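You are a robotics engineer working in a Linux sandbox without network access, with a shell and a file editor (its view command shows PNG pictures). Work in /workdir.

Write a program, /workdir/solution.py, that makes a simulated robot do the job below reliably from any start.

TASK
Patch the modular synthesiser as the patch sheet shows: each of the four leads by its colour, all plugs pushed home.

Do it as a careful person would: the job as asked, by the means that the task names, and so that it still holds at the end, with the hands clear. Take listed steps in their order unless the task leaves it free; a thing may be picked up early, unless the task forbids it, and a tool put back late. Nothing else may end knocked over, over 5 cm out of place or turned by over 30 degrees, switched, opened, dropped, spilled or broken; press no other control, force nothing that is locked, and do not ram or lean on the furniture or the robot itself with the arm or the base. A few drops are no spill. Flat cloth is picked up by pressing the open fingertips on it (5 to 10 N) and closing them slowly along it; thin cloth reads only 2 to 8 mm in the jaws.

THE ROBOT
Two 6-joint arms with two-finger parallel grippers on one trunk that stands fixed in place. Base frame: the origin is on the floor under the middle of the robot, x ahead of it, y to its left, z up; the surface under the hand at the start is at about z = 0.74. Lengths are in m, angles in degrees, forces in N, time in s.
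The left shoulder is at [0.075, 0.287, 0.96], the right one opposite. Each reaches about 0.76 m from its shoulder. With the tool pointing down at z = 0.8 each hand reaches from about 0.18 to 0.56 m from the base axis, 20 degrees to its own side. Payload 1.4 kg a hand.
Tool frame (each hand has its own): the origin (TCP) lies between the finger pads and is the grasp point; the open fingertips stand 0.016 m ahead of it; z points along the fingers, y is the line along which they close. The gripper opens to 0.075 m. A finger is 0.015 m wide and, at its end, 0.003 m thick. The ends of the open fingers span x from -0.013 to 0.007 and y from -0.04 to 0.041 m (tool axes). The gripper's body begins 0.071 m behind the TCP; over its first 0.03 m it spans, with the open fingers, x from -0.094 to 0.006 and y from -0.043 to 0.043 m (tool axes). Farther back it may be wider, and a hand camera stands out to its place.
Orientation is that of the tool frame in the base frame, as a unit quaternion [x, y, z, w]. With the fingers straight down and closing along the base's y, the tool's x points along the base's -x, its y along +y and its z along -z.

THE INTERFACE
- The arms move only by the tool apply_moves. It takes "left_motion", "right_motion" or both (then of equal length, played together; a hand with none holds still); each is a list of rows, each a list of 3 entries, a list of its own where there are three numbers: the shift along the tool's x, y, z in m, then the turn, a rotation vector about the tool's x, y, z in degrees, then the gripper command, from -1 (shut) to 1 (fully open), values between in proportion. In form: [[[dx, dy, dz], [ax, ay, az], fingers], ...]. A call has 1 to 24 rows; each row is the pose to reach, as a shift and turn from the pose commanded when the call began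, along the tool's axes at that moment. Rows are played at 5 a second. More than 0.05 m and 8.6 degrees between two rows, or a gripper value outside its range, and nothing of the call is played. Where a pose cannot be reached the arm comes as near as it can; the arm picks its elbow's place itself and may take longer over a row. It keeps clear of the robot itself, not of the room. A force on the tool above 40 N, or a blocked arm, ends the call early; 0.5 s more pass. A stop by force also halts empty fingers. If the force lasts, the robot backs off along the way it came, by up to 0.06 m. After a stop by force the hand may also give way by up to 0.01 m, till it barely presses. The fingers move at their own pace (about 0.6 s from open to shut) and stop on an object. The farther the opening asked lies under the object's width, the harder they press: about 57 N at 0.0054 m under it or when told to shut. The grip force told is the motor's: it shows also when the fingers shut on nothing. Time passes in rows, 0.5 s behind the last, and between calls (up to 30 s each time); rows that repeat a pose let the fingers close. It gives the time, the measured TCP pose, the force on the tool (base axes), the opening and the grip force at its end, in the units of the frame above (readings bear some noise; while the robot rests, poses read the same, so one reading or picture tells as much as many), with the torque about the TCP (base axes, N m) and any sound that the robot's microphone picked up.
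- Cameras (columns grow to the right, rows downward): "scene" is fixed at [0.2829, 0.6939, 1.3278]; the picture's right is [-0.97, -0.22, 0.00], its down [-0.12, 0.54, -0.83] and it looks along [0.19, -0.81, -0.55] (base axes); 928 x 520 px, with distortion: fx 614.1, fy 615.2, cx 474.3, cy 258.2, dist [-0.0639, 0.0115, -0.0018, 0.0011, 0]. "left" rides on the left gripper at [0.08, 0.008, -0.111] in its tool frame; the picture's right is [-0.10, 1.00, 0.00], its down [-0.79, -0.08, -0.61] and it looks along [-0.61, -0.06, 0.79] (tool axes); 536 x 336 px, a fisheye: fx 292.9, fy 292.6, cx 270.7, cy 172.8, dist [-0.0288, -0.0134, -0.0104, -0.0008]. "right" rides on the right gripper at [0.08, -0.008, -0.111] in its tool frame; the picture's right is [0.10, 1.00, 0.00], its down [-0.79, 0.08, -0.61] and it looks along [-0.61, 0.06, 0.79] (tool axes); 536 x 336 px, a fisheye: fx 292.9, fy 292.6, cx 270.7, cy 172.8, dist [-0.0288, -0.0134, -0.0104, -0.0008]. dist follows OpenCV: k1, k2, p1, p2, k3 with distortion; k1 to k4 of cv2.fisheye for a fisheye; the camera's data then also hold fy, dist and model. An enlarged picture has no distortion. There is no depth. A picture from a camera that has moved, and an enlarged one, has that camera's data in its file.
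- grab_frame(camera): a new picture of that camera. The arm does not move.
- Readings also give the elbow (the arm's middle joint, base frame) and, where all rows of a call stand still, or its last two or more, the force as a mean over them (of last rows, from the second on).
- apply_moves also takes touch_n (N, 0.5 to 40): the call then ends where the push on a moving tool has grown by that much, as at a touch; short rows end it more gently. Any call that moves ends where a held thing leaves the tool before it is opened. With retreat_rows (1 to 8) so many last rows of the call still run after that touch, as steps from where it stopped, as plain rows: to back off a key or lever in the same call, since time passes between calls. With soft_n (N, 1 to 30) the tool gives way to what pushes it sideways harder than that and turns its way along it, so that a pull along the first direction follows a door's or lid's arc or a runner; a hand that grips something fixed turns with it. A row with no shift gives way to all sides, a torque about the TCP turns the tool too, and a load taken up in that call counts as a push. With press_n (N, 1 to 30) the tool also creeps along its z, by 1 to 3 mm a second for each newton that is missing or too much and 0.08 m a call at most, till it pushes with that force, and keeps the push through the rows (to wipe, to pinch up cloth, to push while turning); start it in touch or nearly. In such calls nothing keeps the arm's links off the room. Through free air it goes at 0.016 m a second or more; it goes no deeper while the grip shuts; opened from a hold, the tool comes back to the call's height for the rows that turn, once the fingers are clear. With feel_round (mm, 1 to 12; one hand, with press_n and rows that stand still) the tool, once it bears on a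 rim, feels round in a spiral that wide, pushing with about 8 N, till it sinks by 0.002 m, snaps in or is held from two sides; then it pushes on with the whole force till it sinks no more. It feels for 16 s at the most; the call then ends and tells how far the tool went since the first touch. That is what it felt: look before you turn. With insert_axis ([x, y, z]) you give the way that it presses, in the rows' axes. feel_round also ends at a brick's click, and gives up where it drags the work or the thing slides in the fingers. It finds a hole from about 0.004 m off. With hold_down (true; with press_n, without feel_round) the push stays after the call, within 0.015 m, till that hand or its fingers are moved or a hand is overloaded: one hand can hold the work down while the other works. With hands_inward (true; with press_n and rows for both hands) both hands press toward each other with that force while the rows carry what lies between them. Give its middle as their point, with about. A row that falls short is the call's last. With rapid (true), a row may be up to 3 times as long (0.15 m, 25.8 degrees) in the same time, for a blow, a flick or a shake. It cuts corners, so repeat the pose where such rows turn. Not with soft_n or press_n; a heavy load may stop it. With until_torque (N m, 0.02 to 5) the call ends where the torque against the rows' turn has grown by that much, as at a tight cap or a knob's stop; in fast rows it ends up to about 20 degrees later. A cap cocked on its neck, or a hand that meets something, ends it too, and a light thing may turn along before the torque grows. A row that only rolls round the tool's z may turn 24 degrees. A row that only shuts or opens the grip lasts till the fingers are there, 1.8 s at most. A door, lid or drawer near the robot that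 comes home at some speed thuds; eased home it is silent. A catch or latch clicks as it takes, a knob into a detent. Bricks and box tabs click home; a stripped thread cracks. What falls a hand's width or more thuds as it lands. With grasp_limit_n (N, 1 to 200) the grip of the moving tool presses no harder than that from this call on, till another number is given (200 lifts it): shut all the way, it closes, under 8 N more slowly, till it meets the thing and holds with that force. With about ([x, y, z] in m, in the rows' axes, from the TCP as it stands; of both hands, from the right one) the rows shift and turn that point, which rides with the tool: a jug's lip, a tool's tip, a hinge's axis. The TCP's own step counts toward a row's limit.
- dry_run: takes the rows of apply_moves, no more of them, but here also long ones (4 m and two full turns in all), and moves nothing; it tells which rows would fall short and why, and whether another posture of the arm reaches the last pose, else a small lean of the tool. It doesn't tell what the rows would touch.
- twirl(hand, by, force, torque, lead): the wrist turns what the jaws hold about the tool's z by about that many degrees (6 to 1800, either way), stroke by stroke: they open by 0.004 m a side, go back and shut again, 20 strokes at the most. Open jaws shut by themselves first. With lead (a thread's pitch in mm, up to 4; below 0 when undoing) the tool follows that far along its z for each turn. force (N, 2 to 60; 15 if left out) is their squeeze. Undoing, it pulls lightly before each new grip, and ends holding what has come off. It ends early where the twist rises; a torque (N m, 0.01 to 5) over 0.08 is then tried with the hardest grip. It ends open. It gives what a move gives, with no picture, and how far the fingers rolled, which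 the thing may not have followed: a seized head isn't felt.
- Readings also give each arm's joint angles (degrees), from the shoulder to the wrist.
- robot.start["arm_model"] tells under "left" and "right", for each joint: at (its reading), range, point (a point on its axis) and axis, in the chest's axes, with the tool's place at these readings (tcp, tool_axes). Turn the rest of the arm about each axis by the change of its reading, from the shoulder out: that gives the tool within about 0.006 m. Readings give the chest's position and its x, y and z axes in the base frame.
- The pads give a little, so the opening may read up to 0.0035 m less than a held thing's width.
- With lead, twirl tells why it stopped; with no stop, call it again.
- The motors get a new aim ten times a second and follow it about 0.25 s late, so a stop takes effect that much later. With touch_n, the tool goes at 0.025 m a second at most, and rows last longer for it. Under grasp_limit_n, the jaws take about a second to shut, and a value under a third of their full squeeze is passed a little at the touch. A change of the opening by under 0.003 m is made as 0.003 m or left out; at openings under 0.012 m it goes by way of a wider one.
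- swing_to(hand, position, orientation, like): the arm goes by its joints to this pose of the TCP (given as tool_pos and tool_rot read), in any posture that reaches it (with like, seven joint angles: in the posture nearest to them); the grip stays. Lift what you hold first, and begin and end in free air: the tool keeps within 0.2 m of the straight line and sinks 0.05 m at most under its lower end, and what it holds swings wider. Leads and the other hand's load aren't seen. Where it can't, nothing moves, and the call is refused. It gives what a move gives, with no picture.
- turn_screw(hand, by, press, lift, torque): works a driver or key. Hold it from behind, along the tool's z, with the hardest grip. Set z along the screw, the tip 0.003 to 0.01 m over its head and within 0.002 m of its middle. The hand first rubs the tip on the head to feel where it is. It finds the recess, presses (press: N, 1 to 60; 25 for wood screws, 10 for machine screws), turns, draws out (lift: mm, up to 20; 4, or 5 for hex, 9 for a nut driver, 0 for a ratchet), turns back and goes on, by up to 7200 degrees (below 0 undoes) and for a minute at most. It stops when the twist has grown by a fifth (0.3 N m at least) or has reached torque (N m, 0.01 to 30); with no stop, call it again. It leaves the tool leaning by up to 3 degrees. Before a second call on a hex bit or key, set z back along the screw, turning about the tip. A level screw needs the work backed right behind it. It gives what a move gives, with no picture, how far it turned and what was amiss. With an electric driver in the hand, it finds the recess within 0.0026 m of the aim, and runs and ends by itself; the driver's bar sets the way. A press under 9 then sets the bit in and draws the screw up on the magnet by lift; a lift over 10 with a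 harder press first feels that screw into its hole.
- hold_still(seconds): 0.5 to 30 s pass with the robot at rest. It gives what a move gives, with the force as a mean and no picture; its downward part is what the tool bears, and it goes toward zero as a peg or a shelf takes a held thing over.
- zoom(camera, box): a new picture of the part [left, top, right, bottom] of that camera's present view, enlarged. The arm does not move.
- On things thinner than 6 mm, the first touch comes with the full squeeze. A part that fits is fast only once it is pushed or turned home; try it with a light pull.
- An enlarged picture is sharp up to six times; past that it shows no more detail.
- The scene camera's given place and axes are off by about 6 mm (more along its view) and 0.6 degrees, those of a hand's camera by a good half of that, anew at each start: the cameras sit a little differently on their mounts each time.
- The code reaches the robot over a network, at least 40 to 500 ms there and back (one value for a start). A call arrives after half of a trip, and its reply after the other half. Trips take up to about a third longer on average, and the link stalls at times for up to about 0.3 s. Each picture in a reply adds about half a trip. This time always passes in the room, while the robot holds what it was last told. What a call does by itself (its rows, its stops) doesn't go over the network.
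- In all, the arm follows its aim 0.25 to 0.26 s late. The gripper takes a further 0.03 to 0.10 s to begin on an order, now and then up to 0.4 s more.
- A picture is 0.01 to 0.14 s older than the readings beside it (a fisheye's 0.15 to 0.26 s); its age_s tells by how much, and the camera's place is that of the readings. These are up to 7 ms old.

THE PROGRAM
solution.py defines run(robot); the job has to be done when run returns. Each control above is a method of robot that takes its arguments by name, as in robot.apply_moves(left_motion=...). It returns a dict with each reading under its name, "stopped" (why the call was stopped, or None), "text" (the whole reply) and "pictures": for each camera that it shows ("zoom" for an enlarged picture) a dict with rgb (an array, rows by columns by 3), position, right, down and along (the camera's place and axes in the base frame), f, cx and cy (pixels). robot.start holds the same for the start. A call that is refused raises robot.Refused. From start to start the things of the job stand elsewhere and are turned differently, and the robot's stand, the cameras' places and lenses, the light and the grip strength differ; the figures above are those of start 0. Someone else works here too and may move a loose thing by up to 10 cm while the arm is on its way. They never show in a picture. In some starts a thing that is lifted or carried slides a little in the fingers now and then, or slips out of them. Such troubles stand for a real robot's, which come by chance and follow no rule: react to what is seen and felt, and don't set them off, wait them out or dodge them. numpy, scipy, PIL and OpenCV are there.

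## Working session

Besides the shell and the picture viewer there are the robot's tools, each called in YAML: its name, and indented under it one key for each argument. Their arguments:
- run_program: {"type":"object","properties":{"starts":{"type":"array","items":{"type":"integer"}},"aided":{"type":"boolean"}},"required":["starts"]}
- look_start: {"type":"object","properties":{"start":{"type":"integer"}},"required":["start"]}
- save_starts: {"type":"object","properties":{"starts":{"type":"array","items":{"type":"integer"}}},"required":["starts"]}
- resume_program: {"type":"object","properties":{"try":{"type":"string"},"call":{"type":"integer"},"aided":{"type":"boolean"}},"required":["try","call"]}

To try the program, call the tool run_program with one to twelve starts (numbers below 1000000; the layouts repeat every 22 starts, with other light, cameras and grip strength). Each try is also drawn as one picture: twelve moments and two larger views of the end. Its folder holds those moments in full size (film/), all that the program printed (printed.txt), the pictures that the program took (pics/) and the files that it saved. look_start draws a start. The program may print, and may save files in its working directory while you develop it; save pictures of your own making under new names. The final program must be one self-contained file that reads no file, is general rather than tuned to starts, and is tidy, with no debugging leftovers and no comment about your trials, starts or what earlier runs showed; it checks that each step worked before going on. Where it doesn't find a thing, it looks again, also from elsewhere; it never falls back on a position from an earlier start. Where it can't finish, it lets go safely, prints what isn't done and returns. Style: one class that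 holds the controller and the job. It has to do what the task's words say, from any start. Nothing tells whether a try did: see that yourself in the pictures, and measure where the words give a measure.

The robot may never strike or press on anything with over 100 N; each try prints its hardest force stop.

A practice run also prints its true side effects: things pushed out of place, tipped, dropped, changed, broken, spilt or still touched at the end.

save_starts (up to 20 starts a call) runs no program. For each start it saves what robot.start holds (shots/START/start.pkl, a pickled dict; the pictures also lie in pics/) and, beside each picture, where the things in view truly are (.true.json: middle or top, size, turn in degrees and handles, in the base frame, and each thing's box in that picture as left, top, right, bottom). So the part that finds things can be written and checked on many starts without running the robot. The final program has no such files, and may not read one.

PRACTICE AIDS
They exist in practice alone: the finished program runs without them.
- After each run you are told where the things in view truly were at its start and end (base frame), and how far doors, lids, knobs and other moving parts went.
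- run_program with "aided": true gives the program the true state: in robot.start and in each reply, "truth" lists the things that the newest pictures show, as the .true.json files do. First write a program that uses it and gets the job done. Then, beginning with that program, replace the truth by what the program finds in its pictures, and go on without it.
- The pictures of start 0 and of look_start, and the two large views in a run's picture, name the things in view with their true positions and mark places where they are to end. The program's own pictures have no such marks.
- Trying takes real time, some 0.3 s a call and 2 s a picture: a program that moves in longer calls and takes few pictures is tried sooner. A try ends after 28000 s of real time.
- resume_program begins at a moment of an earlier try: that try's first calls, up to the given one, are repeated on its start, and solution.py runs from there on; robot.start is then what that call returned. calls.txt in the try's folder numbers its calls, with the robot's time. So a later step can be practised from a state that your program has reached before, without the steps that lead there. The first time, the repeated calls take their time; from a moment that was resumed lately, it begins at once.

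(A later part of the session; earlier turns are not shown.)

View /workdir/view/m.png

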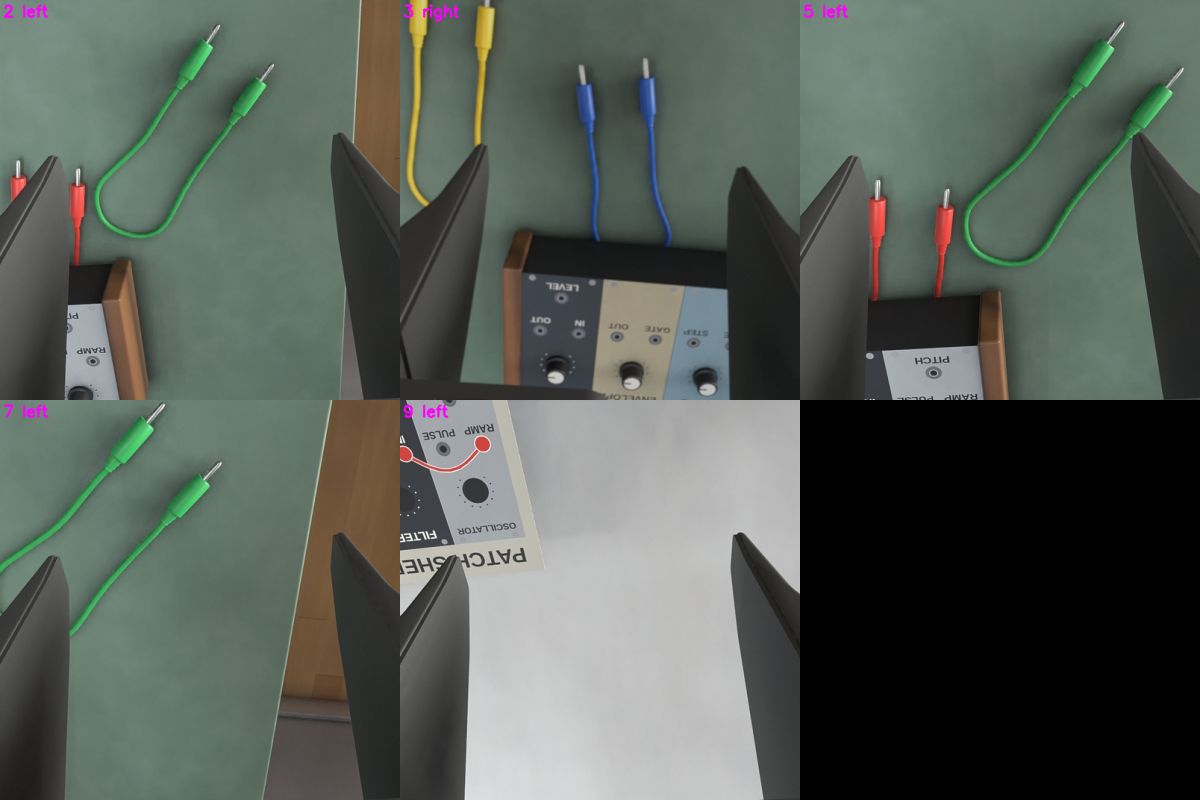

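```bash
cd /workdir && wc -l src/*.py && cat src/0_head.py src/a_geom.py
```

```text
   62 src/0_head.py
   60 src/a_geom.py
  223 src/b_panel.py
  275 src/c_plugs.py
  189 src/d_arms.py
  876 src/e_job.py
 1685 total
from itertools import product
from types import SimpleNamespace

import cv2
import numpy as np
from numpy.linalg import inv, norm
from scipy import ndimage
from scipy.optimize import least_squares
from scipy.spatial.transform import Rotation

TABLE_Z = 0.74
PANEL_Z = 0.798
PANEL_DEPTH = 0.13
MODULE_WIDTH = 0.06
KNOB_X = 0.0225
CHEEK_Y = 0.157
FOOT_X, FOOT_Y = 0.05, 0.138
RING_RADIUS = 0.00525
JACKS = {name: np.array([x, y, 0.0]) for name, x, y in [
    ("OSCILLATOR RAMP", -0.012, 0.135), ("OSCILLATOR PULSE", -0.012, 0.105), ("OSCILLATOR PITCH", -0.045, 0.12),
    ("FILTER IN", -0.012, 0.075), ("FILTER OUT", -0.012, 0.045), ("FILTER CUTOFF", -0.045, 0.06),
    ("WAVE SINE", -0.012, 0.015), ("WAVE STEP", -0.012, -0.015),
    ("ENVELOPE GATE", -0.012, -0.045), ("ENVELOPE OUT", -0.012, -0.075),
    ("AMPLIFIER IN", -0.012, -0.105), ("AMPLIFIER OUT", -0.012, -0.135), ("AMPLIFIER LEVEL", -0.045, -0.12)]}
MODULE_COLOURS = np.array([[180, 191, 203], [70, 73, 82], [143, 184, 206], [197, 197, 168], [74, 85, 100]], float)
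RING_COLOUR = np.array([122, 134, 146.])
SCREW_COLOUR = np.array([178, 187, 198.])
CASE_COLOUR = np.array([30, 33, 35.])
CHEEK_COLOUR = np.array([150, 110, 90.])
PAPER_COLOUR = np.array([210, 213, 205.])



COLOURS = ("red", "blue", "yellow", "green")
PIN_LENGTH = 0.014
BARREL_LENGTH = 0.026
BARREL_RADIUS = 0.0051
# A plug's outline. Sides: distance from the barrel's face, radius, taper. Rims: distance, radius, offset, facing.
PLUG_SIDES = np.array([[along, BARREL_RADIUS, 0] for along in np.linspace(0.002, 0.0245, 16)]
                      + [[0.0006, 0.00485, -0.4], [0.0275, 0.0034, 0], [0.0287, 0.0034, 0], [0.031, 0.003, 0]])
PLUG_RIMS = np.array([[0, 0.00455, side, -1] for side in np.linspace(0.0021, 0.0039, 6)]
                     + [[0.026, 0.0047, side, 1] for side in (0.0038, 0.004, 0.0042)])

MAP_CORNER, MAP_CELL, MAP_SHAPE = np.array([0.15, -0.5, TABLE_Z + 0.002]), 0.004, (110, 250)

SIDES = {"left": 1, "right": -1}
OTHER = {"left": "right", "right": "left"}
STIFFNESS = np.array([80, 80, 80, 10, 10, 10.])
GREATEST_LAG = 0.195
GREATEST_TWIST = 0.39
FULL_WIDTH = 0.075
PICK_WIDTH = 0.022
FINGERTIP = 0.016
SNAG_FORCE = 6.5
GRIP_PLACE, GRIP_DEPTH, GRIP_LEAN = 0.012, 0.0035, 27
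PICK_PITCH = -30
CATCHING_PLACE = np.array([0.39, 0, 0.86])
BENCH_EDGE, BENCH_TOP = 0.17, 0.87
WIDE_BOX = [100, 0, 436, 336]
FINGER_BOX = [165, 60, 375, 270]
PANEL_BOX = [150, 0, 390, 240]
PLUG_BOX = [210, 90, 330, 210]
# ---------------------------------------------------------------- geometry

def frame(position=(0, 0, 0), rotation=np.eye(3)):
    """The 4 x 4 pose of a position and a rotation matrix."""
    pose = np.eye(4)
    pose[:3, :3], pose[:3, 3] = rotation, position
    return pose


def turn(vector):
    """The rotation matrix of a rotation vector in radians."""
    return cv2.Rodrigues(np.array(vector, float))[0]


def turn_vector(rotation):
    return Rotation.from_matrix(rotation).as_rotvec()


def flat_frame(position, heading):
    """A level frame whose x axis has this heading in degrees."""
    return frame(position, turn([0, 0, np.radians(heading)]))


def heading_of(pose):
    return np.degrees(np.arctan2(pose[1, 0], pose[0, 0]))


def shifted(pose, shift):
    return frame(pose[:3, 3] + shift, pose[:3, :3])


def nudged(pose, step, centre):
    """The pose shifted by step[:3] and turned by step[3:] about a centre, in its parent's axes."""
    rotation = turn(step[3:])
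    return frame(centre + rotation @ (pose[:3, 3] - centre) + step[:3], rotation @ pose[:3, :3])


def offset(pose, other, centre):
    """The step that nudges the other pose onto this one."""
    change = pose @ inv(other)
    return np.r_[placed(change, centre) - centre, turn_vector(change[:3, :3])]


def placed(pose, points):
    return np.asarray(points) @ pose[:3, :3].T + pose[:3, 3]


def unit(vectors):
    return vectors / (norm(vectors, axis=-1, keepdims=True) + 1e-12)


def grid(*axes):
    return np.stack(np.meshgrid(*axes, indexing="ij"), -1).reshape(-1, len(axes))




def levelled(panel):
    """A measured pose of the panel, set level at its known height."""
    return flat_frame([*panel[:2, 3], PANEL_Z], heading_of(panel))
```

```bash
cd /workdir && cat src/c_plugs.py
```

```text
# ---------------------------------------------------------------- the fingers

def finger_edges(width):
    """Points on the outline of the two fingertips as their camera sees them, the directions out of it and across both."""
    outer = [[0.005, 0.00333 + 0.178 * (FINGERTIP - z), z, 0, 1, 0.178, 1, 0, 0] for z in np.linspace(0.001, 0.015, 20)]
    inner = [[x, 0, FINGERTIP, 0, -1, 0, 0, 0, 1] for x in np.linspace(-0.005, 0.004, 16)]
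    end = [[0.006, y, FINGERTIP + 0.0003, 0, 0, 1, 1, 0, 0] for y in np.linspace(0.0012, 0.002, 4)]
    one = np.array(outer + inner + end) + np.eye(9)[1] * width / 2
    return np.split(np.vstack([one, one * np.tile([1, -1, 1], 3)]), 3, axis=1)


def fit_fingers(view, width):
    """The tool's pose in its camera's frame, from the open fingertips; None if they don't stand out."""
    points, outward, across = finger_edges(width)
    grey = cv2.GaussianBlur(view.rgb.mean(2), (0, 0), 1.5)
    shifts = grid(*[np.arange(-0.012, 0.0121, 0.0005)] * 2, [-0.006, -0.003, 0, 0.003, 0.006])
    inside, outside = (sample(grey, project(view, placed(view.tool, points + gap * outward) + shifts[:, None]))[0][..., 0]
                       for gap in (-0.0007, 0.0007))
    best = shifts[np.argmax(np.clip((outside - inside) / (outside + inside + 10), -0.1, 0.15).sum(1))]

    def outline(trial):
        return placed(trial, points), (outward @ trial[:3, :3].T, across @ trial[:3, :3].T)

    def find_edges(pixels, normals, reach):
        return falling_edges(-np.log(grey + 10), pixels, normals, reach, 0.06)

    pose, seen = fit_outline(view, shifted(view.tool, best), outline, find_edges, (6, 4, 3, 2), [0.01] * 3 + [0.015] * 3)
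    return pose if seen.mean() > 0.7 else None


def fit_profile(view, tool):
    """A shut hand's pose in the frame of a camera that sees it from the side, and the pixels that its fingers cover."""
    corners = np.array([[0.0062, 1, -0.02], [0.0062, 1, FINGERTIP], [-0.0052, 1, FINGERTIP], [-0.04, 1, -0.02]])
    corners[:, 1] = 0.0065 * np.sign(inv(tool)[1, 3])
    points = np.linspace(corners[:-1], corners[1:], 22, axis=1)[:, 3:-3].reshape(-1, 3)
    outward = np.repeat(unit(np.cross([0, 1, 0], np.diff(corners, axis=0))), 16, 0)
    dark = -np.log(cv2.GaussianBlur(view.rgb.max(2), (0, 0), 1.5) + 10)
    shifts = grid(np.arange(-0.012, 0.0121, 0.0005), [0], np.arange(-0.012, 0.0121, 0.0005))
    inside, outside = (sample(dark, project(view, placed(tool, points + gap * outward + shifts[:, None])))[0][..., 0]
                       for gap in (-0.0007, 0.0007))
    guess = tool @ frame(shifts[np.argmax(np.clip(inside - outside, -0.2, 0.4).sum(1))])

    def outline(trial):
        return placed(trial, points), (outward @ trial[:3, :3].T, trial[:3, 1])

    def find_edges(pixels, normals, reach):
        return falling_edges(dark, pixels, normals, reach, 0.06)

    tool, seen = fit_outline(view, guess, outline, find_edges, (6, 4, 3), [0.005, 0.0005, 0.005, 0.001, 0.01, 0.001])
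    cover = cv2.fillConvexPoly(np.zeros(dark.shape, np.uint8), project(view, placed(tool, corners)).astype(np.int32), 1)
    return tool if seen.mean() > 0.6 else guess, cv2.dilate(cover, np.ones((9, 9))).astype(np.float32)


# ---------------------------------------------------------------- the plugs

def tint_of(rgb, colour):
    """About 1 where a picture has a lead's colour, and under a half elsewhere."""
    red, green, blue = np.moveaxis((rgb + 3) / (rgb.sum(-1, keepdims=True) + 9), -1, 0)
    if colour == "red":
        return (red - green - 0.03) / 0.34
    if colour == "yellow":
        return (np.minimum(red, green) - blue - 0.09) / 0.2
    if colour == "green":
        return (green - np.maximum(red + 0.075, blue)) / 0.19
    return (blue - green) / 0.28


def tinted_share(view, points, colour):
    """The share of some points in the camera's frame at which the picture has a lead's colour."""
    return (tint_of(sample(view.rgb, project(view, points))[0], colour) > 0.6).mean()


def falling_edges(field, pixels, normals, reach, least):
    """How far along each normal a field falls most steeply; nan where it hardly falls."""
    half = int(np.ceil(reach))
    span = np.arange(-half - 2, half + 3.0)
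    lines = pixels[:, None] + span[:, None] * normals[:, None]
    profile, inside = sample(field, np.stack([lines + k * normals[:, None, ::-1] * [1, -1] for k in (-1, 0, 1)]))
    profile = profile.mean(0)[..., 0]
    fall = profile[:, :-2] - profile[:, 2:]
    best = np.argmax(fall[:, 1:-1], 1) + 1
    before, at, after = (fall[np.arange(len(best)), best + k] for k in (-1, 0, 1))
    gaps = span[best + 1] + 0.5 * (after - before) / np.maximum(2 * at - before - after, 1e-6)
    return np.where(inside.all((0, 2)) & (at > least) & (at >= np.maximum(before, after)), gaps, np.nan)


def on_plane(view, pixels, plane):
    """Where the rays through these pixels meet a frame's x-y plane, in that frame."""
    eye = inv(plane) @ view.pose
    rays = np.c_[(pixels - view.centre) / view.f, np.ones(len(pixels))] @ eye[:3, :3].T
    return eye[:3, 3] + eye[2, 3] / np.maximum(-rays[:, 2:], 1e-3) * rays


def plug_outline(pose):
    """A plug's coloured outline as a camera at the origin sees it. The pose's x runs from the barrel's face to the cable."""
    axis, face = pose[:3, 0], pose[:3, 3]
    toward = unit((face @ axis) * axis - face)
    sideways = np.cross(axis, toward)
    along, radius, slope = np.tile(PLUG_SIDES, (2, 1)).T[..., None]
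    cosine = np.clip((slope * (face @ axis + along) + radius) / -(face @ toward), -0.95, 0.95)
    radial = cosine * toward + np.sqrt(1 - cosine ** 2) * np.repeat([1, -1], len(PLUG_SIDES))[:, None] * sideways
    normals = unit(radial + slope * axis)
    points = face + along * axis + radius * radial
    rim_along, rim_radius, rim_side, rim_way = np.vstack([PLUG_RIMS, PLUG_RIMS * [1, 1, -1, 1]]).T[..., None]
    near = np.sign(rim_way * (face @ axis + rim_along))
    rim_radial = rim_side / rim_radius * sideways + near * np.sqrt(1 - (rim_side / rim_radius) ** 2) * toward
    return (np.vstack([points, face + rim_along * axis + rim_radius * rim_radial]),
            (np.vstack([normals, rim_way * axis]), np.vstack([points, rim_radial])))


def fit_plug(view, tint, pose, spread, cover=np.zeros((1, 1))):
    """A plug's exact pose in the camera's frame from a near one, and the share of its outline that confirms it."""
    def tints(stretch, slides):
        points = grid(np.linspace(*stretch, 8), [-0.002, 0, 0.002], [0]) + np.multiply.outer(slides, [[1, 0, 0]])
        return np.clip(sample(tint, project(view, placed(pose, points)))[0], 0, 0.7).mean((1, 2))

    slides = np.linspace(-2.5, 2.5, 41) * spread[0]
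    pose = pose @ frame([slides[np.argmax(tints((0.001, 0.005), slides) - tints((-0.008, -0.001), slides) - 2 * np.abs(slides))], 0, 0])
    field = tint * view.rgb.sum(2)
    level = np.median(sample(field, project(view, placed(pose, grid(np.linspace(0.003, 0.023, 9), [0], [0]))))[0])

    def find_edges(pixels, normals, reach):
        gaps = falling_edges(field, pixels, normals, reach, 0.08 * max(level, 40))
        return np.where(sample(cover, pixels + normals * np.nan_to_num(gaps)[:, None])[0][:, 0] > 0.5, np.nan, gaps)

    reaches = np.maximum(np.array([0.003, 0.0015, 0.0008, 0.0005]) * view.f / pose[2, 3], 3)
    pose, seen = fit_outline(view, pose, plug_outline, find_edges, reaches, spread)
    pin = sample(tint, project(view, placed(pose, grid(np.linspace(-0.012, -0.005, 8), [0], [0]))))[0]
    in_sight = np.sum(sample(cover, project(view, plug_outline(pose)[0]))[0] < 0.5)
    return pose, seen.sum() / max(in_sight, 24) * ((pin > 0.5).mean() < 0.8)


def fit_held_plug(view, colour, tool, held):
    """A plug's pose in the frame of a tool that is seen from the side; None unless it is near to the one expected."""
    tool, cover = fit_profile(view, tool)
    tint = tint_of(view.rgb, colour)
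    for leans in ((0,), (-0.25, 0.25)):
        pose, share = max((fit_plug(view, tint, tool @ nudged(held, [0, 0, deeper, 0, lean, 0], middle_of(held)),
                                    [0.004, 1e-4, 0.003, 1e-4, 0.15, 1e-3], cover)
                           for lean, deeper in product(leans, (0, 0.0035, -0.0035))), key=lambda fit: fit[1])
        if share > 0.55:
            return inv(tool) @ pose
    return None


def plugs_about(view, colour, plane, extent, headings, lifts, least):
    """The poses of the plugs of a colour that lie about in a plane and show this share of their outline.

    They are sought within an extent of the plane's origin, at these headings in it and lifted so far toward the camera.
    """
    seen_plane = inv(view.pose) @ plane
    glint = int(0.003 * view.f / (inv(seen_plane)[2, 3] + 0.04)) | 1
    tint = cv2.morphologyEx(tint_of(view.rgb, colour), cv2.MORPH_CLOSE, np.ones((glint, glint)))
    marked = np.clip(2 * tint - 0.5, 0, 1) * view.clear
    cells = on_plane(view, np.argwhere(marked > 0.5)[:, ::-1], plane)
    cells = np.unique(np.round(cells[(np.abs(cells[:, :2]) < extent).all(1)] / 0.002), axis=0) * 0.002

    def marks(points):
        return sample(marked, project(view, placed(seen_plane, points)))[0][..., 0]

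    cells = cells[marks(cells[:, None] + grid(*[[-0.0025, 0, 0.0025]] * 2, [0])).mean(1) > 0.75][:2000]
    parts = [(grid(np.linspace(-0.011, 0.011, 6), [-0.0033, 0, 0.0033], [0]), 1.0),
             (grid(np.linspace(-0.010, 0.010, 4), [-0.0085, 0.0085], [0]), -0.6),
             (grid([-0.016, -0.02], [-0.003, 0, 0.003], [0]), -0.5),
             (grid([0.016, 0.02, 0.024], [0], [0]), 0.3),
             (grid([0.017, 0.021], [-0.0055, 0.0055], [0]), -0.3)]
    scores = np.array([sum(weight * marks(cells[:, None] + placed(flat_frame(0, heading), points)).mean(1)
                           for points, weight in parts) for heading in headings])
    plugs = []
    while scores.size and scores.max() > 0.9:
        heading, cell = np.unravel_index(np.argmax(scores), scores.shape)
        scores[:, norm(cells - cells[cell], axis=1) < 0.011] = 0
        guess = seen_plane @ flat_frame(cells[cell], headings[heading]) @ frame([-BARREL_LENGTH / 2, 0, 0])
        fits = [fit_plug(view, tint, shifted(guess, lift * unit(-guess[:3, 3])), [0.003, 0.01, np.ptp(lifts) / 4, 1e-4, 0.15, 0.3])
                for lift in lifts]
        pose, share = max(fits, key=lambda fit: min(fit[1], 0.85))
        whole = sample(view.clear, project(view, placed(pose, [[-0.003, 0, 0], [0.034, 0, 0]])))[0].min() > 0.5
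        pose = view.pose @ pose
        if share > least and whole and all(norm(middle_of(pose) - middle_of(other)) > 0.008 for other in plugs):
            plugs.append(pose)
    return plugs


def lying_plugs(view, colour, least):
    table = frame([0.38, 0, TABLE_Z + BARREL_RADIUS])
    return plugs_about(view, colour, table, [0.25, 0.6], np.arange(0, 360, 10), (0, 0.006, -0.006, 0.012, 0.018), least)


def hanging_plug(view, colour, near, reach):
    """The pose of a plug that hangs within some reach of a likely pose; None if none shows there."""
    axis = near[:3, 0]
    sideways = unit(np.cross(view.pose[:3, 3] - near[:3, 3], axis))
    facing = frame(middle_of(near), np.transpose([axis, sideways, np.cross(axis, sideways)]))
    for lean, nearer in grid([0, 0.6, -0.6], reach * np.array([0, 0.3, -0.3, 0.6, -0.6])):
        plane = shifted(facing @ frame(0, turn([0, lean, 0])), nearer * unit(view.pose[:3, 3] - facing[:3, 3]))
        plugs = plugs_about(view, colour, plane, reach, np.arange(-100, 101, 10), (0, 0.012, -0.012), 0.62)
        if plugs:
            return min(plugs, key=lambda plug: norm(middle_of(plug) - middle_of(near)))
    return None


def cable_over(views, colour, plug):
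    """Points on the cable over a hanging plug: those where two views show its colour and none shows another."""
    points = middle_of(plug) + grid(*[np.arange(-0.1, 0.1, 0.003)] * 2, np.arange(0.05, 0.18, 0.005))
    votes = np.zeros(len(points))
    for view in views:
        pixels = project(view, placed(inv(view.pose), points))
        tinted = sample(cv2.dilate(tint_of(view.rgb, colour), np.ones((7, 7))), pixels)[0][:, 0] > 0.55
        votes += np.where(tinted, 1, -9) * (sample(view.clear, pixels)[0][:, 0] > 0.5)
    return points[votes >= 2]


def triangulated(sightings):
    """A plug's pose from views and the poses that they make out, each poor along its line of sight, and how far they disagree."""
    eyes = np.array([view.pose[:3, 3] for view, _ in sightings])
    ends = []
    for along in (0, BARREL_LENGTH):
        points = np.array([placed(plug, [along, 0, 0]) for _, plug in sightings])
        weights = np.array([np.eye(3) - 0.99 * np.outer(ray, ray) for ray in unit(points - eyes)])
        ends.append(np.linalg.solve(weights.sum(0), np.einsum("nij,nj->i", weights, points)))
    axis = unit(ends[1] - ends[0])
    sideways = unit(np.cross(axis, [1, 0, 0]))
    pose = frame(np.mean(ends, 0) - axis * BARREL_LENGTH / 2, np.transpose([axis, sideways, np.cross(axis, sideways)]))
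    return pose, norm(np.einsum("nij,nj->ni", weights, points - ends[1]), axis=1).max()


def middle_of(plug):
    return placed(plug, [BARREL_LENGTH / 2, 0, 0])


def clutter_map(views, colour):
    """For each cell of the table map: 0 where the views show bare table or this lead, up to 1 where something else lies."""
    cells = grid(*(np.arange(count) * MAP_CELL for count in MAP_SHAPE), [0]) + MAP_CORNER
    seen, bare, taken = np.zeros((3, len(cells)), bool)
    for view in views:
        pixels = project(view, placed(inv(view.pose), cells))
        shown = sample(view.clear, pixels)[0][:, 0] > 0.5
        rgb = sample(cv2.GaussianBlur(view.rgb, (0, 0), 2), pixels)[0]
        middle = shown & (np.abs(cells[:, :2] - [0.33, 0]) < [0.07, 0.2]).all(1)
        if middle.sum() < 100:
            continue
        ratio = np.log((rgb + 5) / (np.median(rgb[middle], 0) + 5))
        leads = {name: sample(cv2.dilate(tint_of(view.rgb, name), np.ones((7, 7))), pixels)[0][:, 0] > 0.55 for name in COLOURS}
        bare |= shown & (leads.pop(colour) | (np.ptp(ratio, axis=1) < 0.13) & (np.abs(ratio.mean(1)) < 0.6))
        taken |= shown & np.any(list(leads.values()), 0)
        seen |= shown
    other = ndimage.binary_opening((seen & ~bare).reshape(MAP_SHAPE), np.ones((3, 3)))
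    return np.maximum(other | taken.reshape(MAP_SHAPE), 0.2 * ~seen.reshape(MAP_SHAPE))


def map_cells(points):
    return tuple(np.clip(np.rint((points - MAP_CORNER)[:, :2] / MAP_CELL).astype(int), 0, np.array(MAP_SHAPE) - 1).T)


def clutter_about(clutter, plug):
    """How much lies where tilted fingers go down on a plug at this pose."""
    room = grid(np.arange(-0.028, 0.09, MAP_CELL), np.arange(-0.028, 0.03, MAP_CELL), [0])
    weights = np.where(room[:, 0] < 0.05, 1, 0.3) * np.where(np.abs(room[:, 1]) < 0.021, 1, 0.3)
    return weights @ clutter[map_cells(placed(plug, room))]


def plug_area(plug):
    """Points all over a plug and the first stretch of its cable."""
    return placed(plug, grid(np.arange(-PIN_LENGTH, 0.05, 0.001), [-0.004, 0, 0.004], [0]))


def entries_of(sightings, colour):
    """Where along the synthesiser's front a lead runs in under it, from the middle outward."""
    places = np.arange(-0.1455, 0.146, 0.001)
    line = grid([-0.07], places, [TABLE_Z + 0.002 - PANEL_Z])
    tints = [sample(tint_of(view.rgb, colour) * view.clear, project(view, placed(pose, line)))[0][:, 0] for view, pose in sightings]
    stretches, count = ndimage.label(ndimage.binary_dilation(np.max(tints, 0) > 0.5, iterations=2))
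    return sorted((places[stretches == index + 1].mean() for index in range(count)), key=abs)
```

```bash
cd /workdir && cat src/b_panel.py src/d_arms.py
```

```text
# ---------------------------------------------------------------- pictures

def camera_pose(picture):
    axes = np.transpose([picture["right"], picture["down"], picture["along"]])
    return frame(picture["position"], Rotation.from_matrix(axes).as_matrix())


def project(view, points):
    """The pixels of points given in the camera's frame."""
    return points[..., :2] / np.maximum(points[..., 2:], 1e-3) * view.f + view.centre


def sample(image, pixels):
    """The image at an array of pixels, and which of them lie inside it."""
    flat = pixels.reshape(-1, 2).T[::-1]
    layers = [ndimage.map_coordinates(layer, flat, order=1, cval=np.nan) for layer in np.atleast_3d(image).transpose(2, 0, 1)]
    values = np.stack(layers, -1).reshape(*pixels.shape[:-1], len(layers))
    return np.nan_to_num(values), ~np.isnan(values[..., 0])


def opponents(rgb, colour_gain):
    """Brightness and two colour differences of an array of colours."""
    red, green, blue = np.moveaxis(np.asarray(rgb, np.float32), -1, 0)
    return np.stack([(red + green + blue) / 3, colour_gain * (red - blue), colour_gain * (green - (red + blue) / 2)], -1)


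def fit_outline(view, pose, outline, find_edges, reaches, spread):
    """Move a pose in the camera's frame till its outline lies on the picture's edges.

    outline(pose) gives points and outward directions in the camera's frame, find_edges gives each point's
    distance to its edge in pixels (nan where there is none), and spread is how far the first pose may be off
    along and about its own axes. Returns the pose and which points found their edge.
    """
    first = pose
    axes = np.kron(np.eye(2), first[:3, :3])
    prior = np.diag(1 / np.asarray(spread)) @ axes.T
    for reach in reaches:
        points, outward = outline(pose)
        pixels = project(view, points)
        along = project(view, points + 1e-5 * np.cross(outward[0], outward[1])) - pixels
        normals = unit(along[:, ::-1] * [1, -1])
        normals *= np.sign(np.sum(normals * (project(view, points + 1e-5 * outward[0]) - pixels), 1, keepdims=True))
        gaps = find_edges(pixels, normals, reach)
        seen = ~np.isnan(gaps)
        if seen.sum() < 12:
            return pose, np.zeros(len(gaps), bool)
        targets = (pixels + normals * np.nan_to_num(gaps)[:, None])[seen]

        def misses(trial):
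            return np.sum((project(view, outline(trial)[0][seen]) - targets) * normals[seen], 1)

        for scale in np.geomspace(reach / 2, max(reach / 8, reaches[-1] / 4), 4):
            centre = first[:3, 3]
            miss = misses(pose)
            slopes = np.stack([misses(nudged(pose, step, centre)) - miss for step in 1e-6 * np.eye(6)], 1) / 1e-6
            weights = 1 / (1 + (miss / scale) ** 2) / (3 * scale)
            rows = np.vstack([slopes * weights[:, None], prior])
            wanted = -np.r_[miss * weights, prior @ offset(pose, first, centre)]
            pose = nudged(pose, np.linalg.lstsq(rows, wanted, rcond=None)[0], centre)
    seen[seen] = np.abs(misses(pose)) < reaches[-1] / 2
    return pose, seen


def step_edges(view, pixels, normals, reach, steps, least):
    """How far along each normal the picture shows the expected colour step; nan where it shows none."""
    half = int(np.ceil(reach))
    span = np.arange(-half - 2, half + 3.0)
    side = normals[:, ::-1] * [1, -1]
    lines = pixels[:, None] + span[:, None] * normals[:, None]
    profile, inside = sample(view.rgb, np.stack([lines + k * side[:, None] for k in (-1, 0, 1)]))
    profile = opponents(profile.mean(0), 2)
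    change = profile[:, 2:] - profile[:, :-2]
    expected = opponents(steps, 2)
    size = norm(expected, axis=1)
    response = np.sum(change * unit(expected)[:, None], 2)
    likeness = response / (norm(change, axis=2) + 1e-6)
    rating = np.minimum(response / size[:, None], 0.8) * (likeness > 0.8) * (1 - 0.4 * (span[1:-1] / (half + 1)) ** 2)
    peaks = (response[:, 1:-1] >= response[:, :-2]) & (response[:, 1:-1] >= response[:, 2:])
    best = np.argmax(rating[:, 1:-1] * peaks, 1) + 1
    each = np.arange(len(best))
    before, at, after = (response[each, best + k] for k in (-1, 0, 1))
    gaps = span[best + 1] + 0.5 * (after - before) / np.maximum(2 * at - before - after, 1e-6)
    clear = sample(view.clear, pixels)[0][:, 0] > 0.5
    good = inside.all((0, 2)) & clear & peaks[each, best - 1] & (rating[each, best] > least)
    return np.where(good, gaps, np.nan)


# ---------------------------------------------------------------- the panel, and its drawing on the patch sheet

def module_colour(y):
    return MODULE_COLOURS[np.clip(((0.15 - np.asarray(y)) / MODULE_WIDTH).astype(int), 0, 4)]


def panel_edges(solid):
    """Points on the panel's printed edges, the directions across them, and the colour steps that way."""
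    points, across, steps = [], [], []
    for x, y in grid(np.linspace(-0.062, 0.062, 32), [-0.09, -0.03, 0.03, 0.09]):
        points.append([x, y, 0])
        across.append([0, 1, 0])
        steps.append(module_colour(y + 0.01) - module_colour(y - 0.01))
    for y in np.arange(-0.1475, 0.15, 0.005):
        for x in (-PANEL_DEPTH / 2, PANEL_DEPTH / 2):
            if not solid or x < 0 or module_colour(y).mean() < 128:
                points.append([x, y, 0])
                across.append([np.sign(x), 0, 0])
                steps.append((CASE_COLOUR if solid and x < 0 else PAPER_COLOUR) - module_colour(y))
    for side, z in grid([-1, 1], np.linspace(-0.004, -0.034, 16)) if solid else ():
        points.append([-0.0685, side * 0.15, z])
        across.append([0, side, 0])
        steps.append(0.6 * CHEEK_COLOUR - CASE_COLOUR)
    discs = [(place, RING_RADIUS, RING_COLOUR, 20) for place in JACKS.values()]
    discs += [([x, y + side, 0], 0.0025, SCREW_COLOUR, 8) for x, y, side in grid([-0.0612, 0.0612], [0.06, -0.12], [-0.022, 0.022])]
    for place, radius, colour, count in discs:
        for angle in np.arange(count) * 2 * np.pi / count:
            across.append([np.cos(angle), np.sin(angle), 0])
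            points.append(place + radius * np.array(across[-1]))
            steps.append(module_colour(place[1]) - colour)
    return np.array(points), np.array(across, float), np.array(steps, float)


def panel_patches(solid):
    """Points on and around the panel with their colours, for a rough match."""
    ys = (0.06 * np.arange(-2, 3)[:, None] + [-0.023, -0.008, 0.008, 0.023]).ravel()
    top = grid([-0.057, -0.035, -0.003, 0.005, 0.04], ys, [0])
    parts = [(top, module_colour(top[:, 1]))]
    knobs = grid([KNOB_X - 0.004, KNOB_X + 0.004], (0.06 * np.arange(-2, 3)[:, None] + [-0.004, 0.004]).ravel(), [0])
    if solid:
        parts += [(grid([-0.065], ys, [-0.008, -0.04]), CASE_COLOUR),
                  (grid(np.linspace(-0.06, 0.06, 6), [-0.157, 0.157], [0.002]), CHEEK_COLOUR)]
    else:
        parts += [(knobs, CASE_COLOUR), (grid([-0.069, 0.069], ys, [0]), PAPER_COLOUR)]
    return np.vstack([p for p, _ in parts]), np.vstack([np.broadcast_to(c, p.shape) for p, c in parts])


def likeness_to_panel(view, poses, solid):
    """How well the picture's colours match the panel at each of many poses in the camera's frame."""
    points, colours = panel_patches(solid)
    model = opponents(colours, 2.5)
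    image = opponents(cv2.GaussianBlur(view.rgb, (0, 0), 2), 2.5)
    scores = []
    for chunk in np.array_split(poses, len(poses) // 1000 + 1):
        pixels = project(view, points @ chunk[:, :3, :3].transpose(0, 2, 1) + chunk[:, None, :3, 3])
        kept = np.clip(pixels, 0, np.array(image.shape[1::-1]) - 1)
        column, row = np.moveaxis(np.rint(kept).astype(int), -1, 0)
        weight = ((kept == pixels).all(-1) * view.clear[row, column])[..., None]
        count = weight.sum(1, keepdims=True) + 1e-6
        found, wanted = ((values - (values * weight).sum(1, keepdims=True) / count) * weight for values in (image[row, column], model))
        match = (found * wanted).sum((1, 2)) / np.sqrt(((found ** 2).sum((1, 2)) + 1e3) * ((wanted ** 2).sum((1, 2)) + 1e3))
        scores.append(match * np.minimum(count[:, 0, 0] / len(points), 0.7) ** 0.25)
    return np.concatenate(scores)


def scattered(pose, spread, count, random):
    """Poses strewn about one: shifted along its own axes, and turned about the camera."""
    poses = np.tile(pose, (count, 1, 1))
    steps = random.normal(size=(count, 9)) * np.repeat(spread, 3)
    steps[0] = 0
    own, seen = (Rotation.from_rotvec(steps[:, k:k + 3]).as_matrix() for k in (3, 6))
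    poses[:, :3, :3] = seen @ pose[:3, :3] @ own
    poses[:, :3, 3] = (seen @ (pose[:3, 3] + steps[:, :3])[..., None])[..., 0]
    return poses


def fit_panel(view, pose, solid, reaches, spread=(0.02, 0.1)):
    """The panel's exact pose in the camera's frame from a near one, with the number of jack rings that confirm it."""
    points, across, steps = panel_edges(solid)

    faces = np.where(points[:, 2:] < 0, [1, 0, 0], [0, 0, 1])

    def outline(trial):
        return placed(trial, points), (across @ trial[:3, :3].T, faces @ trial[:3, :3].T)

    def find_edges(pixels, normals, reach):
        ring = np.arange(len(points)) >= len(points) - 20 * len(JACKS) - 64
        gaps = step_edges(view, pixels, normals, reach, steps, 0.15)
        return np.where(ring & (reach > 8), np.nan, gaps)

    pose, seen = fit_outline(view, pose, outline, find_edges, reaches, np.repeat(spread, 3))
    rings = seen[-20 * len(JACKS) - 64:-64].reshape(-1, 20).sum(1)
    borders_in_sight = np.sum(sample(view.clear, project(view, placed(pose, points[:128])))[0] > 0.5)
    return pose, np.sum(rings >= 10) * (seen[:128].sum() >= 0.55 * borders_in_sight), seen.sum()


def match_panel(view, guesses, solid, doubt=1.0):
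    """The panel's pose in the camera's frame, sought about the likeliest of the guesses; None if it isn't seen."""
    random = np.random.default_rng(0)
    scores = likeness_to_panel(view, guesses, solid)
    best, best_count = None, 0
    for _ in range(4):
        pose = guesses[np.argmax(scores)]
        scores = np.where(norm(guesses[:, :3, 3] - pose[:3, 3], axis=1) < 0.03, -1, scores)
        for scale in doubt * np.array([1, 1, 0.6, 0.4, 0.25, 0.15]):
            poses = scattered(pose, scale * np.array([0.005, 0.025, 0.03]), 600, random)
            pose = poses[np.argmax(likeness_to_panel(view, poses, solid))]
        pose, rings, count = fit_panel(view, pose, solid, (16, 12, 8, 5, 3, 2))
        if (rings >= 3 or count >= 250) and count > best_count:
            best, best_count = pose, count
        if rings >= 5 or count >= 300:
            break
    return best


def read_sheet(view, drawing):
    """The two jacks that the sheet's drawing marks with each colour; None unless all of them show."""
    places = np.array(list(JACKS.values()))
    dots = places[:, None] + grid(*[[-0.003, 0, 0.003]] * 2, [0])
    colours = sample(view.rgb, project(view, placed(drawing, dots)))[0]
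    patch = {colour: [name for name, share in zip(JACKS, (tint_of(colours, colour) > 0.4).mean(1)) if share > 0.7]
             for colour in COLOURS}
    return patch if all(len(names) == 2 for names in patch.values()) else None


def hand_mask(view, width):
    """1 where a hand camera's picture is not covered by its own gripper."""
    clear = np.ones(view.rgb.shape[:2], np.float32)
    finger = np.array([[0.008, -0.002, 0.018], [-0.014, -0.002, 0.018], [0.008, 0.005, 0.018], [0.008, -0.002, -0.07],
                       [0.008, 0.034, -0.06], [-0.094, -0.002, -0.07], [-0.094, 0.02, -0.07]]) + [0, width / 2, 0]
    for part in (finger, finger * [1, -1, 1], grid([0.012, -0.094], [-0.06, 0.06], [-0.068, -0.12])):
        pixels = project(view, placed(view.tool, part))
        cv2.fillConvexPoly(clear, cv2.convexHull(np.clip(pixels, -9999, 9999).astype(np.int32)), 0)
    return clear




# ---------------------------------------------------------------- the arms

def tool_pose(position, yaw, pitch, roll=0):
    """A tool pose. With no yaw and pitch the fingers point down; a pitch above 0 points them away from the robot."""
    return frame(position, Rotation.from_euler("ZYX", [yaw, -pitch, roll], degrees=True).as_matrix() * [-1, 1, -1])


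def tool_angles(pose):
    return Rotation.from_matrix(pose[:3, :3] * [-1, 1, -1]).as_euler("ZYX", degrees=True) * [1, -1, 1]


def tool_numbers(pose):
    """A tool's position and its turn from pointing down, which can be blended without taking the wrist through its stop."""
    return np.r_[pose[:3, 3], turn_vector(pose[:3, :3] * [-1, 1, -1])]


def way_between(first, last, count):
    """So many evenly spaced tool poses after the first, up to the last."""
    return [frame(row[:3], turn(row[3:]) * [-1, 1, -1]) for row in np.linspace(tool_numbers(first), tool_numbers(last), count + 1)[1:]]


def rows_between(first, last, pace):
    step = tool_numbers(last) - tool_numbers(first)
    return int(max(norm(step[:3]) / pace, np.degrees(norm(step[3:])) / 7)) + 1


def in_rows(starts, paths, pace):
    """The hands' paths from their starts, cut in step into rows that the robot takes."""
    ways = {hand: [starts[hand]] for hand in paths}
    for goals in zip(*paths.values()):
        count = max(rows_between(way[-1], goal, pace) for way, goal in zip(ways.values(), goals))
        for way, goal in zip(ways.values(), goals):
            way += way_between(way[-1], goal, count)
    return {hand: way[1:] for hand, way in ways.items()}


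def arm_chain(model, chest):
    """An arm's moving joints in the base frame."""
    used = norm(model["axis"], axis=1) > 0.5
    tool = frame(model["tcp"], Rotation.from_matrix(np.transpose(model["tool_axes"])).as_matrix())
    return SimpleNamespace(used=used, at=np.radians(model["at"])[used], limits=np.radians(model["range"])[used].T, tool=chest @ tool,
                           points=placed(chest, model["point"])[used], axes=unit(np.array(model["axis"])[used]) @ chest[:3, :3].T)


def forward(arm, angles):
    """The tool's pose at these joint angles, and how it moves with each of them."""
    pose, points, axes = np.eye(4), [], []
    for point, axis, angle in zip(arm.points, arm.axes, angles - arm.at):
        points.append(placed(pose, point))
        axes.append(pose[:3, :3] @ axis)
        rotation = turn(axis * angle)
        pose = pose @ frame(point - rotation @ point, rotation)
    pose = pose @ arm.tool
    return pose, np.hstack([np.cross(axes, pose[:3, 3] - points), axes]).T


def solve(arm, goal):
    """The joint angles that put the tool at a pose, whatever their limits."""
    angles = arm.at
    for _ in range(25):
        pose, slopes = forward(arm, angles)
        miss = offset(goal, pose, pose[:3, 3])
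        if norm(miss) < 1e-5:
            break
        step = slopes.T @ np.linalg.solve(slopes @ slopes.T + 1e-5 * np.eye(6), miss)
        angles = angles + step * min(1, 0.5 / np.abs(step).max())
    return angles


def joint_change(arm, angles, change):
    """How the tool is carried when the joints turn on from these angles."""
    return forward(arm, angles + change)[0] @ inv(forward(arm, angles)[0])


def within_limits(arm, angles):
    return (angles > arm.limits[0] + 0.03).all() and (angles < arm.limits[1] - 0.03).all()


def eased(arm, pose):
    """The pose, with the fingers tilted away from the robot as far as the wrist's stop demands."""
    for _ in range(20):
        angles = solve(arm, pose)
        if angles[3] < arm.limits[1, 3] - 0.03:
            break
        pose = nudged(pose, np.r_[0, 0, 0, -0.035 * forward(arm, angles)[1][3:, 3]], pose[:3, 3])
    return pose


def hand_points(arm, angles):
    """Points that outline a hand: fingers, body, camera, and the wrist with its motor."""
    pose, slopes = forward(arm, angles)
    fingers = np.linspace(grid([-0.007, 0.006], [-0.02, 0.02], [FINGERTIP]), grid([-0.094, 0.006], [-0.04, 0.04], [-0.07]), 7)
    hand = np.vstack([fingers.reshape(-1, 3), grid([-0.094, -0.044, 0.006], [-0.055, 0, 0.055], [-0.075, -0.11]),
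                      grid([0.066, 0.094], [-0.022, 0.022], [-0.1, -0.13]), grid([-0.075, -0.013], [-0.02, 0.02], [-0.16, -0.2])])
    across, along = slopes[3:, 3:5].T
    motor = [0.031 * (np.cos(angle) * across + np.sin(angle) * np.cross(along, across)) - distance * along
             for angle, distance in grid(np.radians(np.arange(0, 360, 30)), [0.05, 0.072, 0.093])]
    return np.vstack([placed(pose, hand), placed(pose, [-0.044, 0, -0.166]) + motor])


def gap_between(points, others):
    """How far apart two sets of points are at least, where a plane parts them; 0 where none does."""
    ways = unit(grid(*[[-1, -0.4, 0, 0.4, 1]] * 3))
    return ((points @ ways.T).min(0) - (others @ ways.T).max(0)).max()


def pinch_pose(plug, yaw, pitch, along):
    """The tool pose whose fingertips rest on the table either side of a lying plug, so far along its barrel."""
    place = placed(plug, [along, 0, 0])
    place[2] = ground_of(plug) + 0.0063 * abs(np.sin(np.radians(pitch)))
    return tool_pose(place, (yaw + 180) % 360 - 180, pitch) @ frame([0, 0, -FINGERTIP])


def ground_of(plug):
    """The height of the lowest point of a lying plug's barrel."""
    return placed(plug, [[0, 0, 0], [BARREL_LENGTH, 0, 0]])[:, 2].min() - BARREL_RADIUS


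def fingertip_height(tool):
    return placed(tool, [[0.006, 0, FINGERTIP], [-0.0065, 0, FINGERTIP]])[:, 2].min()


def centred(plug):
    """The pose in the tool's frame that a plug takes when the fingers shut on it."""
    axis, side = unit(plug[:3, 0] * [1, 0, 1]), np.array([0, 1, 0])
    return frame(middle_of(plug) * [1, 0, 1] - axis * BARREL_LENGTH / 2, np.transpose([axis, side, np.cross(axis, side)]))


def catching_pose(plug, yaw, lean):
    """The tool pose that comes at a hanging plug with this heading and holds it for plugging, at this lean to the fingers' ends."""
    axis = plug[:3, 0]
    ahead = unit(np.cross(flat_frame(0, yaw)[:3, 1], axis))
    place = placed(plug, [GRIP_PLACE, 0, 0]) + GRIP_DEPTH * ahead
    level = frame(place, np.transpose([ahead, np.cross(axis, ahead), axis]))
    return level @ tool_pose(0, 0, 90 - lean) @ frame([0, 0, -FINGERTIP])


def standing(place=(0, 0, 0)):
    """The pose of a plug whose pin points straight down."""
    return frame(place, turn([0, -np.pi / 2, 0]))


def ideal_hold():
    """A plug's pose in the tool's frame when it is held just right for plugging."""
    return inv(catching_pose(standing(), 0, GRIP_LEAN)) @ standing()


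def backed(tool, distance):
    """A tool pose, drawn back along its camera's line of sight to the fingertips."""
    return tool @ frame(distance * np.array([0.53, 0, -0.85]))


def clearance(tool, points):
    """How far the nearest of some points stays from the sloping backs of the fingers, up to 0.02 m."""
    x, y, z = placed(inv(tool), points).T
    return np.min(np.maximum(0.7 * (z - FINGERTIP - x - 0.0052), np.abs(y) - 0.055), initial=0.02)


def grips_plug(width):
    return 0.008 < width < 0.0115


def grip_of(held):
    """How a plug sits in the tool: how far along its barrel and beyond its axis the fingertips are, and its lean to their ends."""
    along, _, short = placed(inv(held), [0, 0, FINGERTIP])
    return along, -short, np.degrees(np.arctan2(-held[2, 0], -held[0, 0]))


def sits_right(held, at_a_pinch=False):
    """Whether a plug at this pose in the tool's frame can be plugged in."""
    along, depth, lean = grip_of(held)
    least_depth, least_lean = (-0.0022, 14) if at_a_pinch else (-0.0005, 17)
    return abs(along - GRIP_PLACE) < 0.0055 and least_depth < depth < 0.009 and least_lean < lean < 47


def far_end(plug):
    """Where about the other plug hangs when a lead is held by this one."""
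    way = plug[:3, 0]
    return standing(middle_of(plug) + 0.07 * unit(way * [1, 1, 0]) - [0, 0, 0.268 - 0.055 * way[2]])


def side_of(y):
    return "left" if y > 0 else "right"


def raised(pose, height):
    return shifted(pose, [0, 0, height])
```

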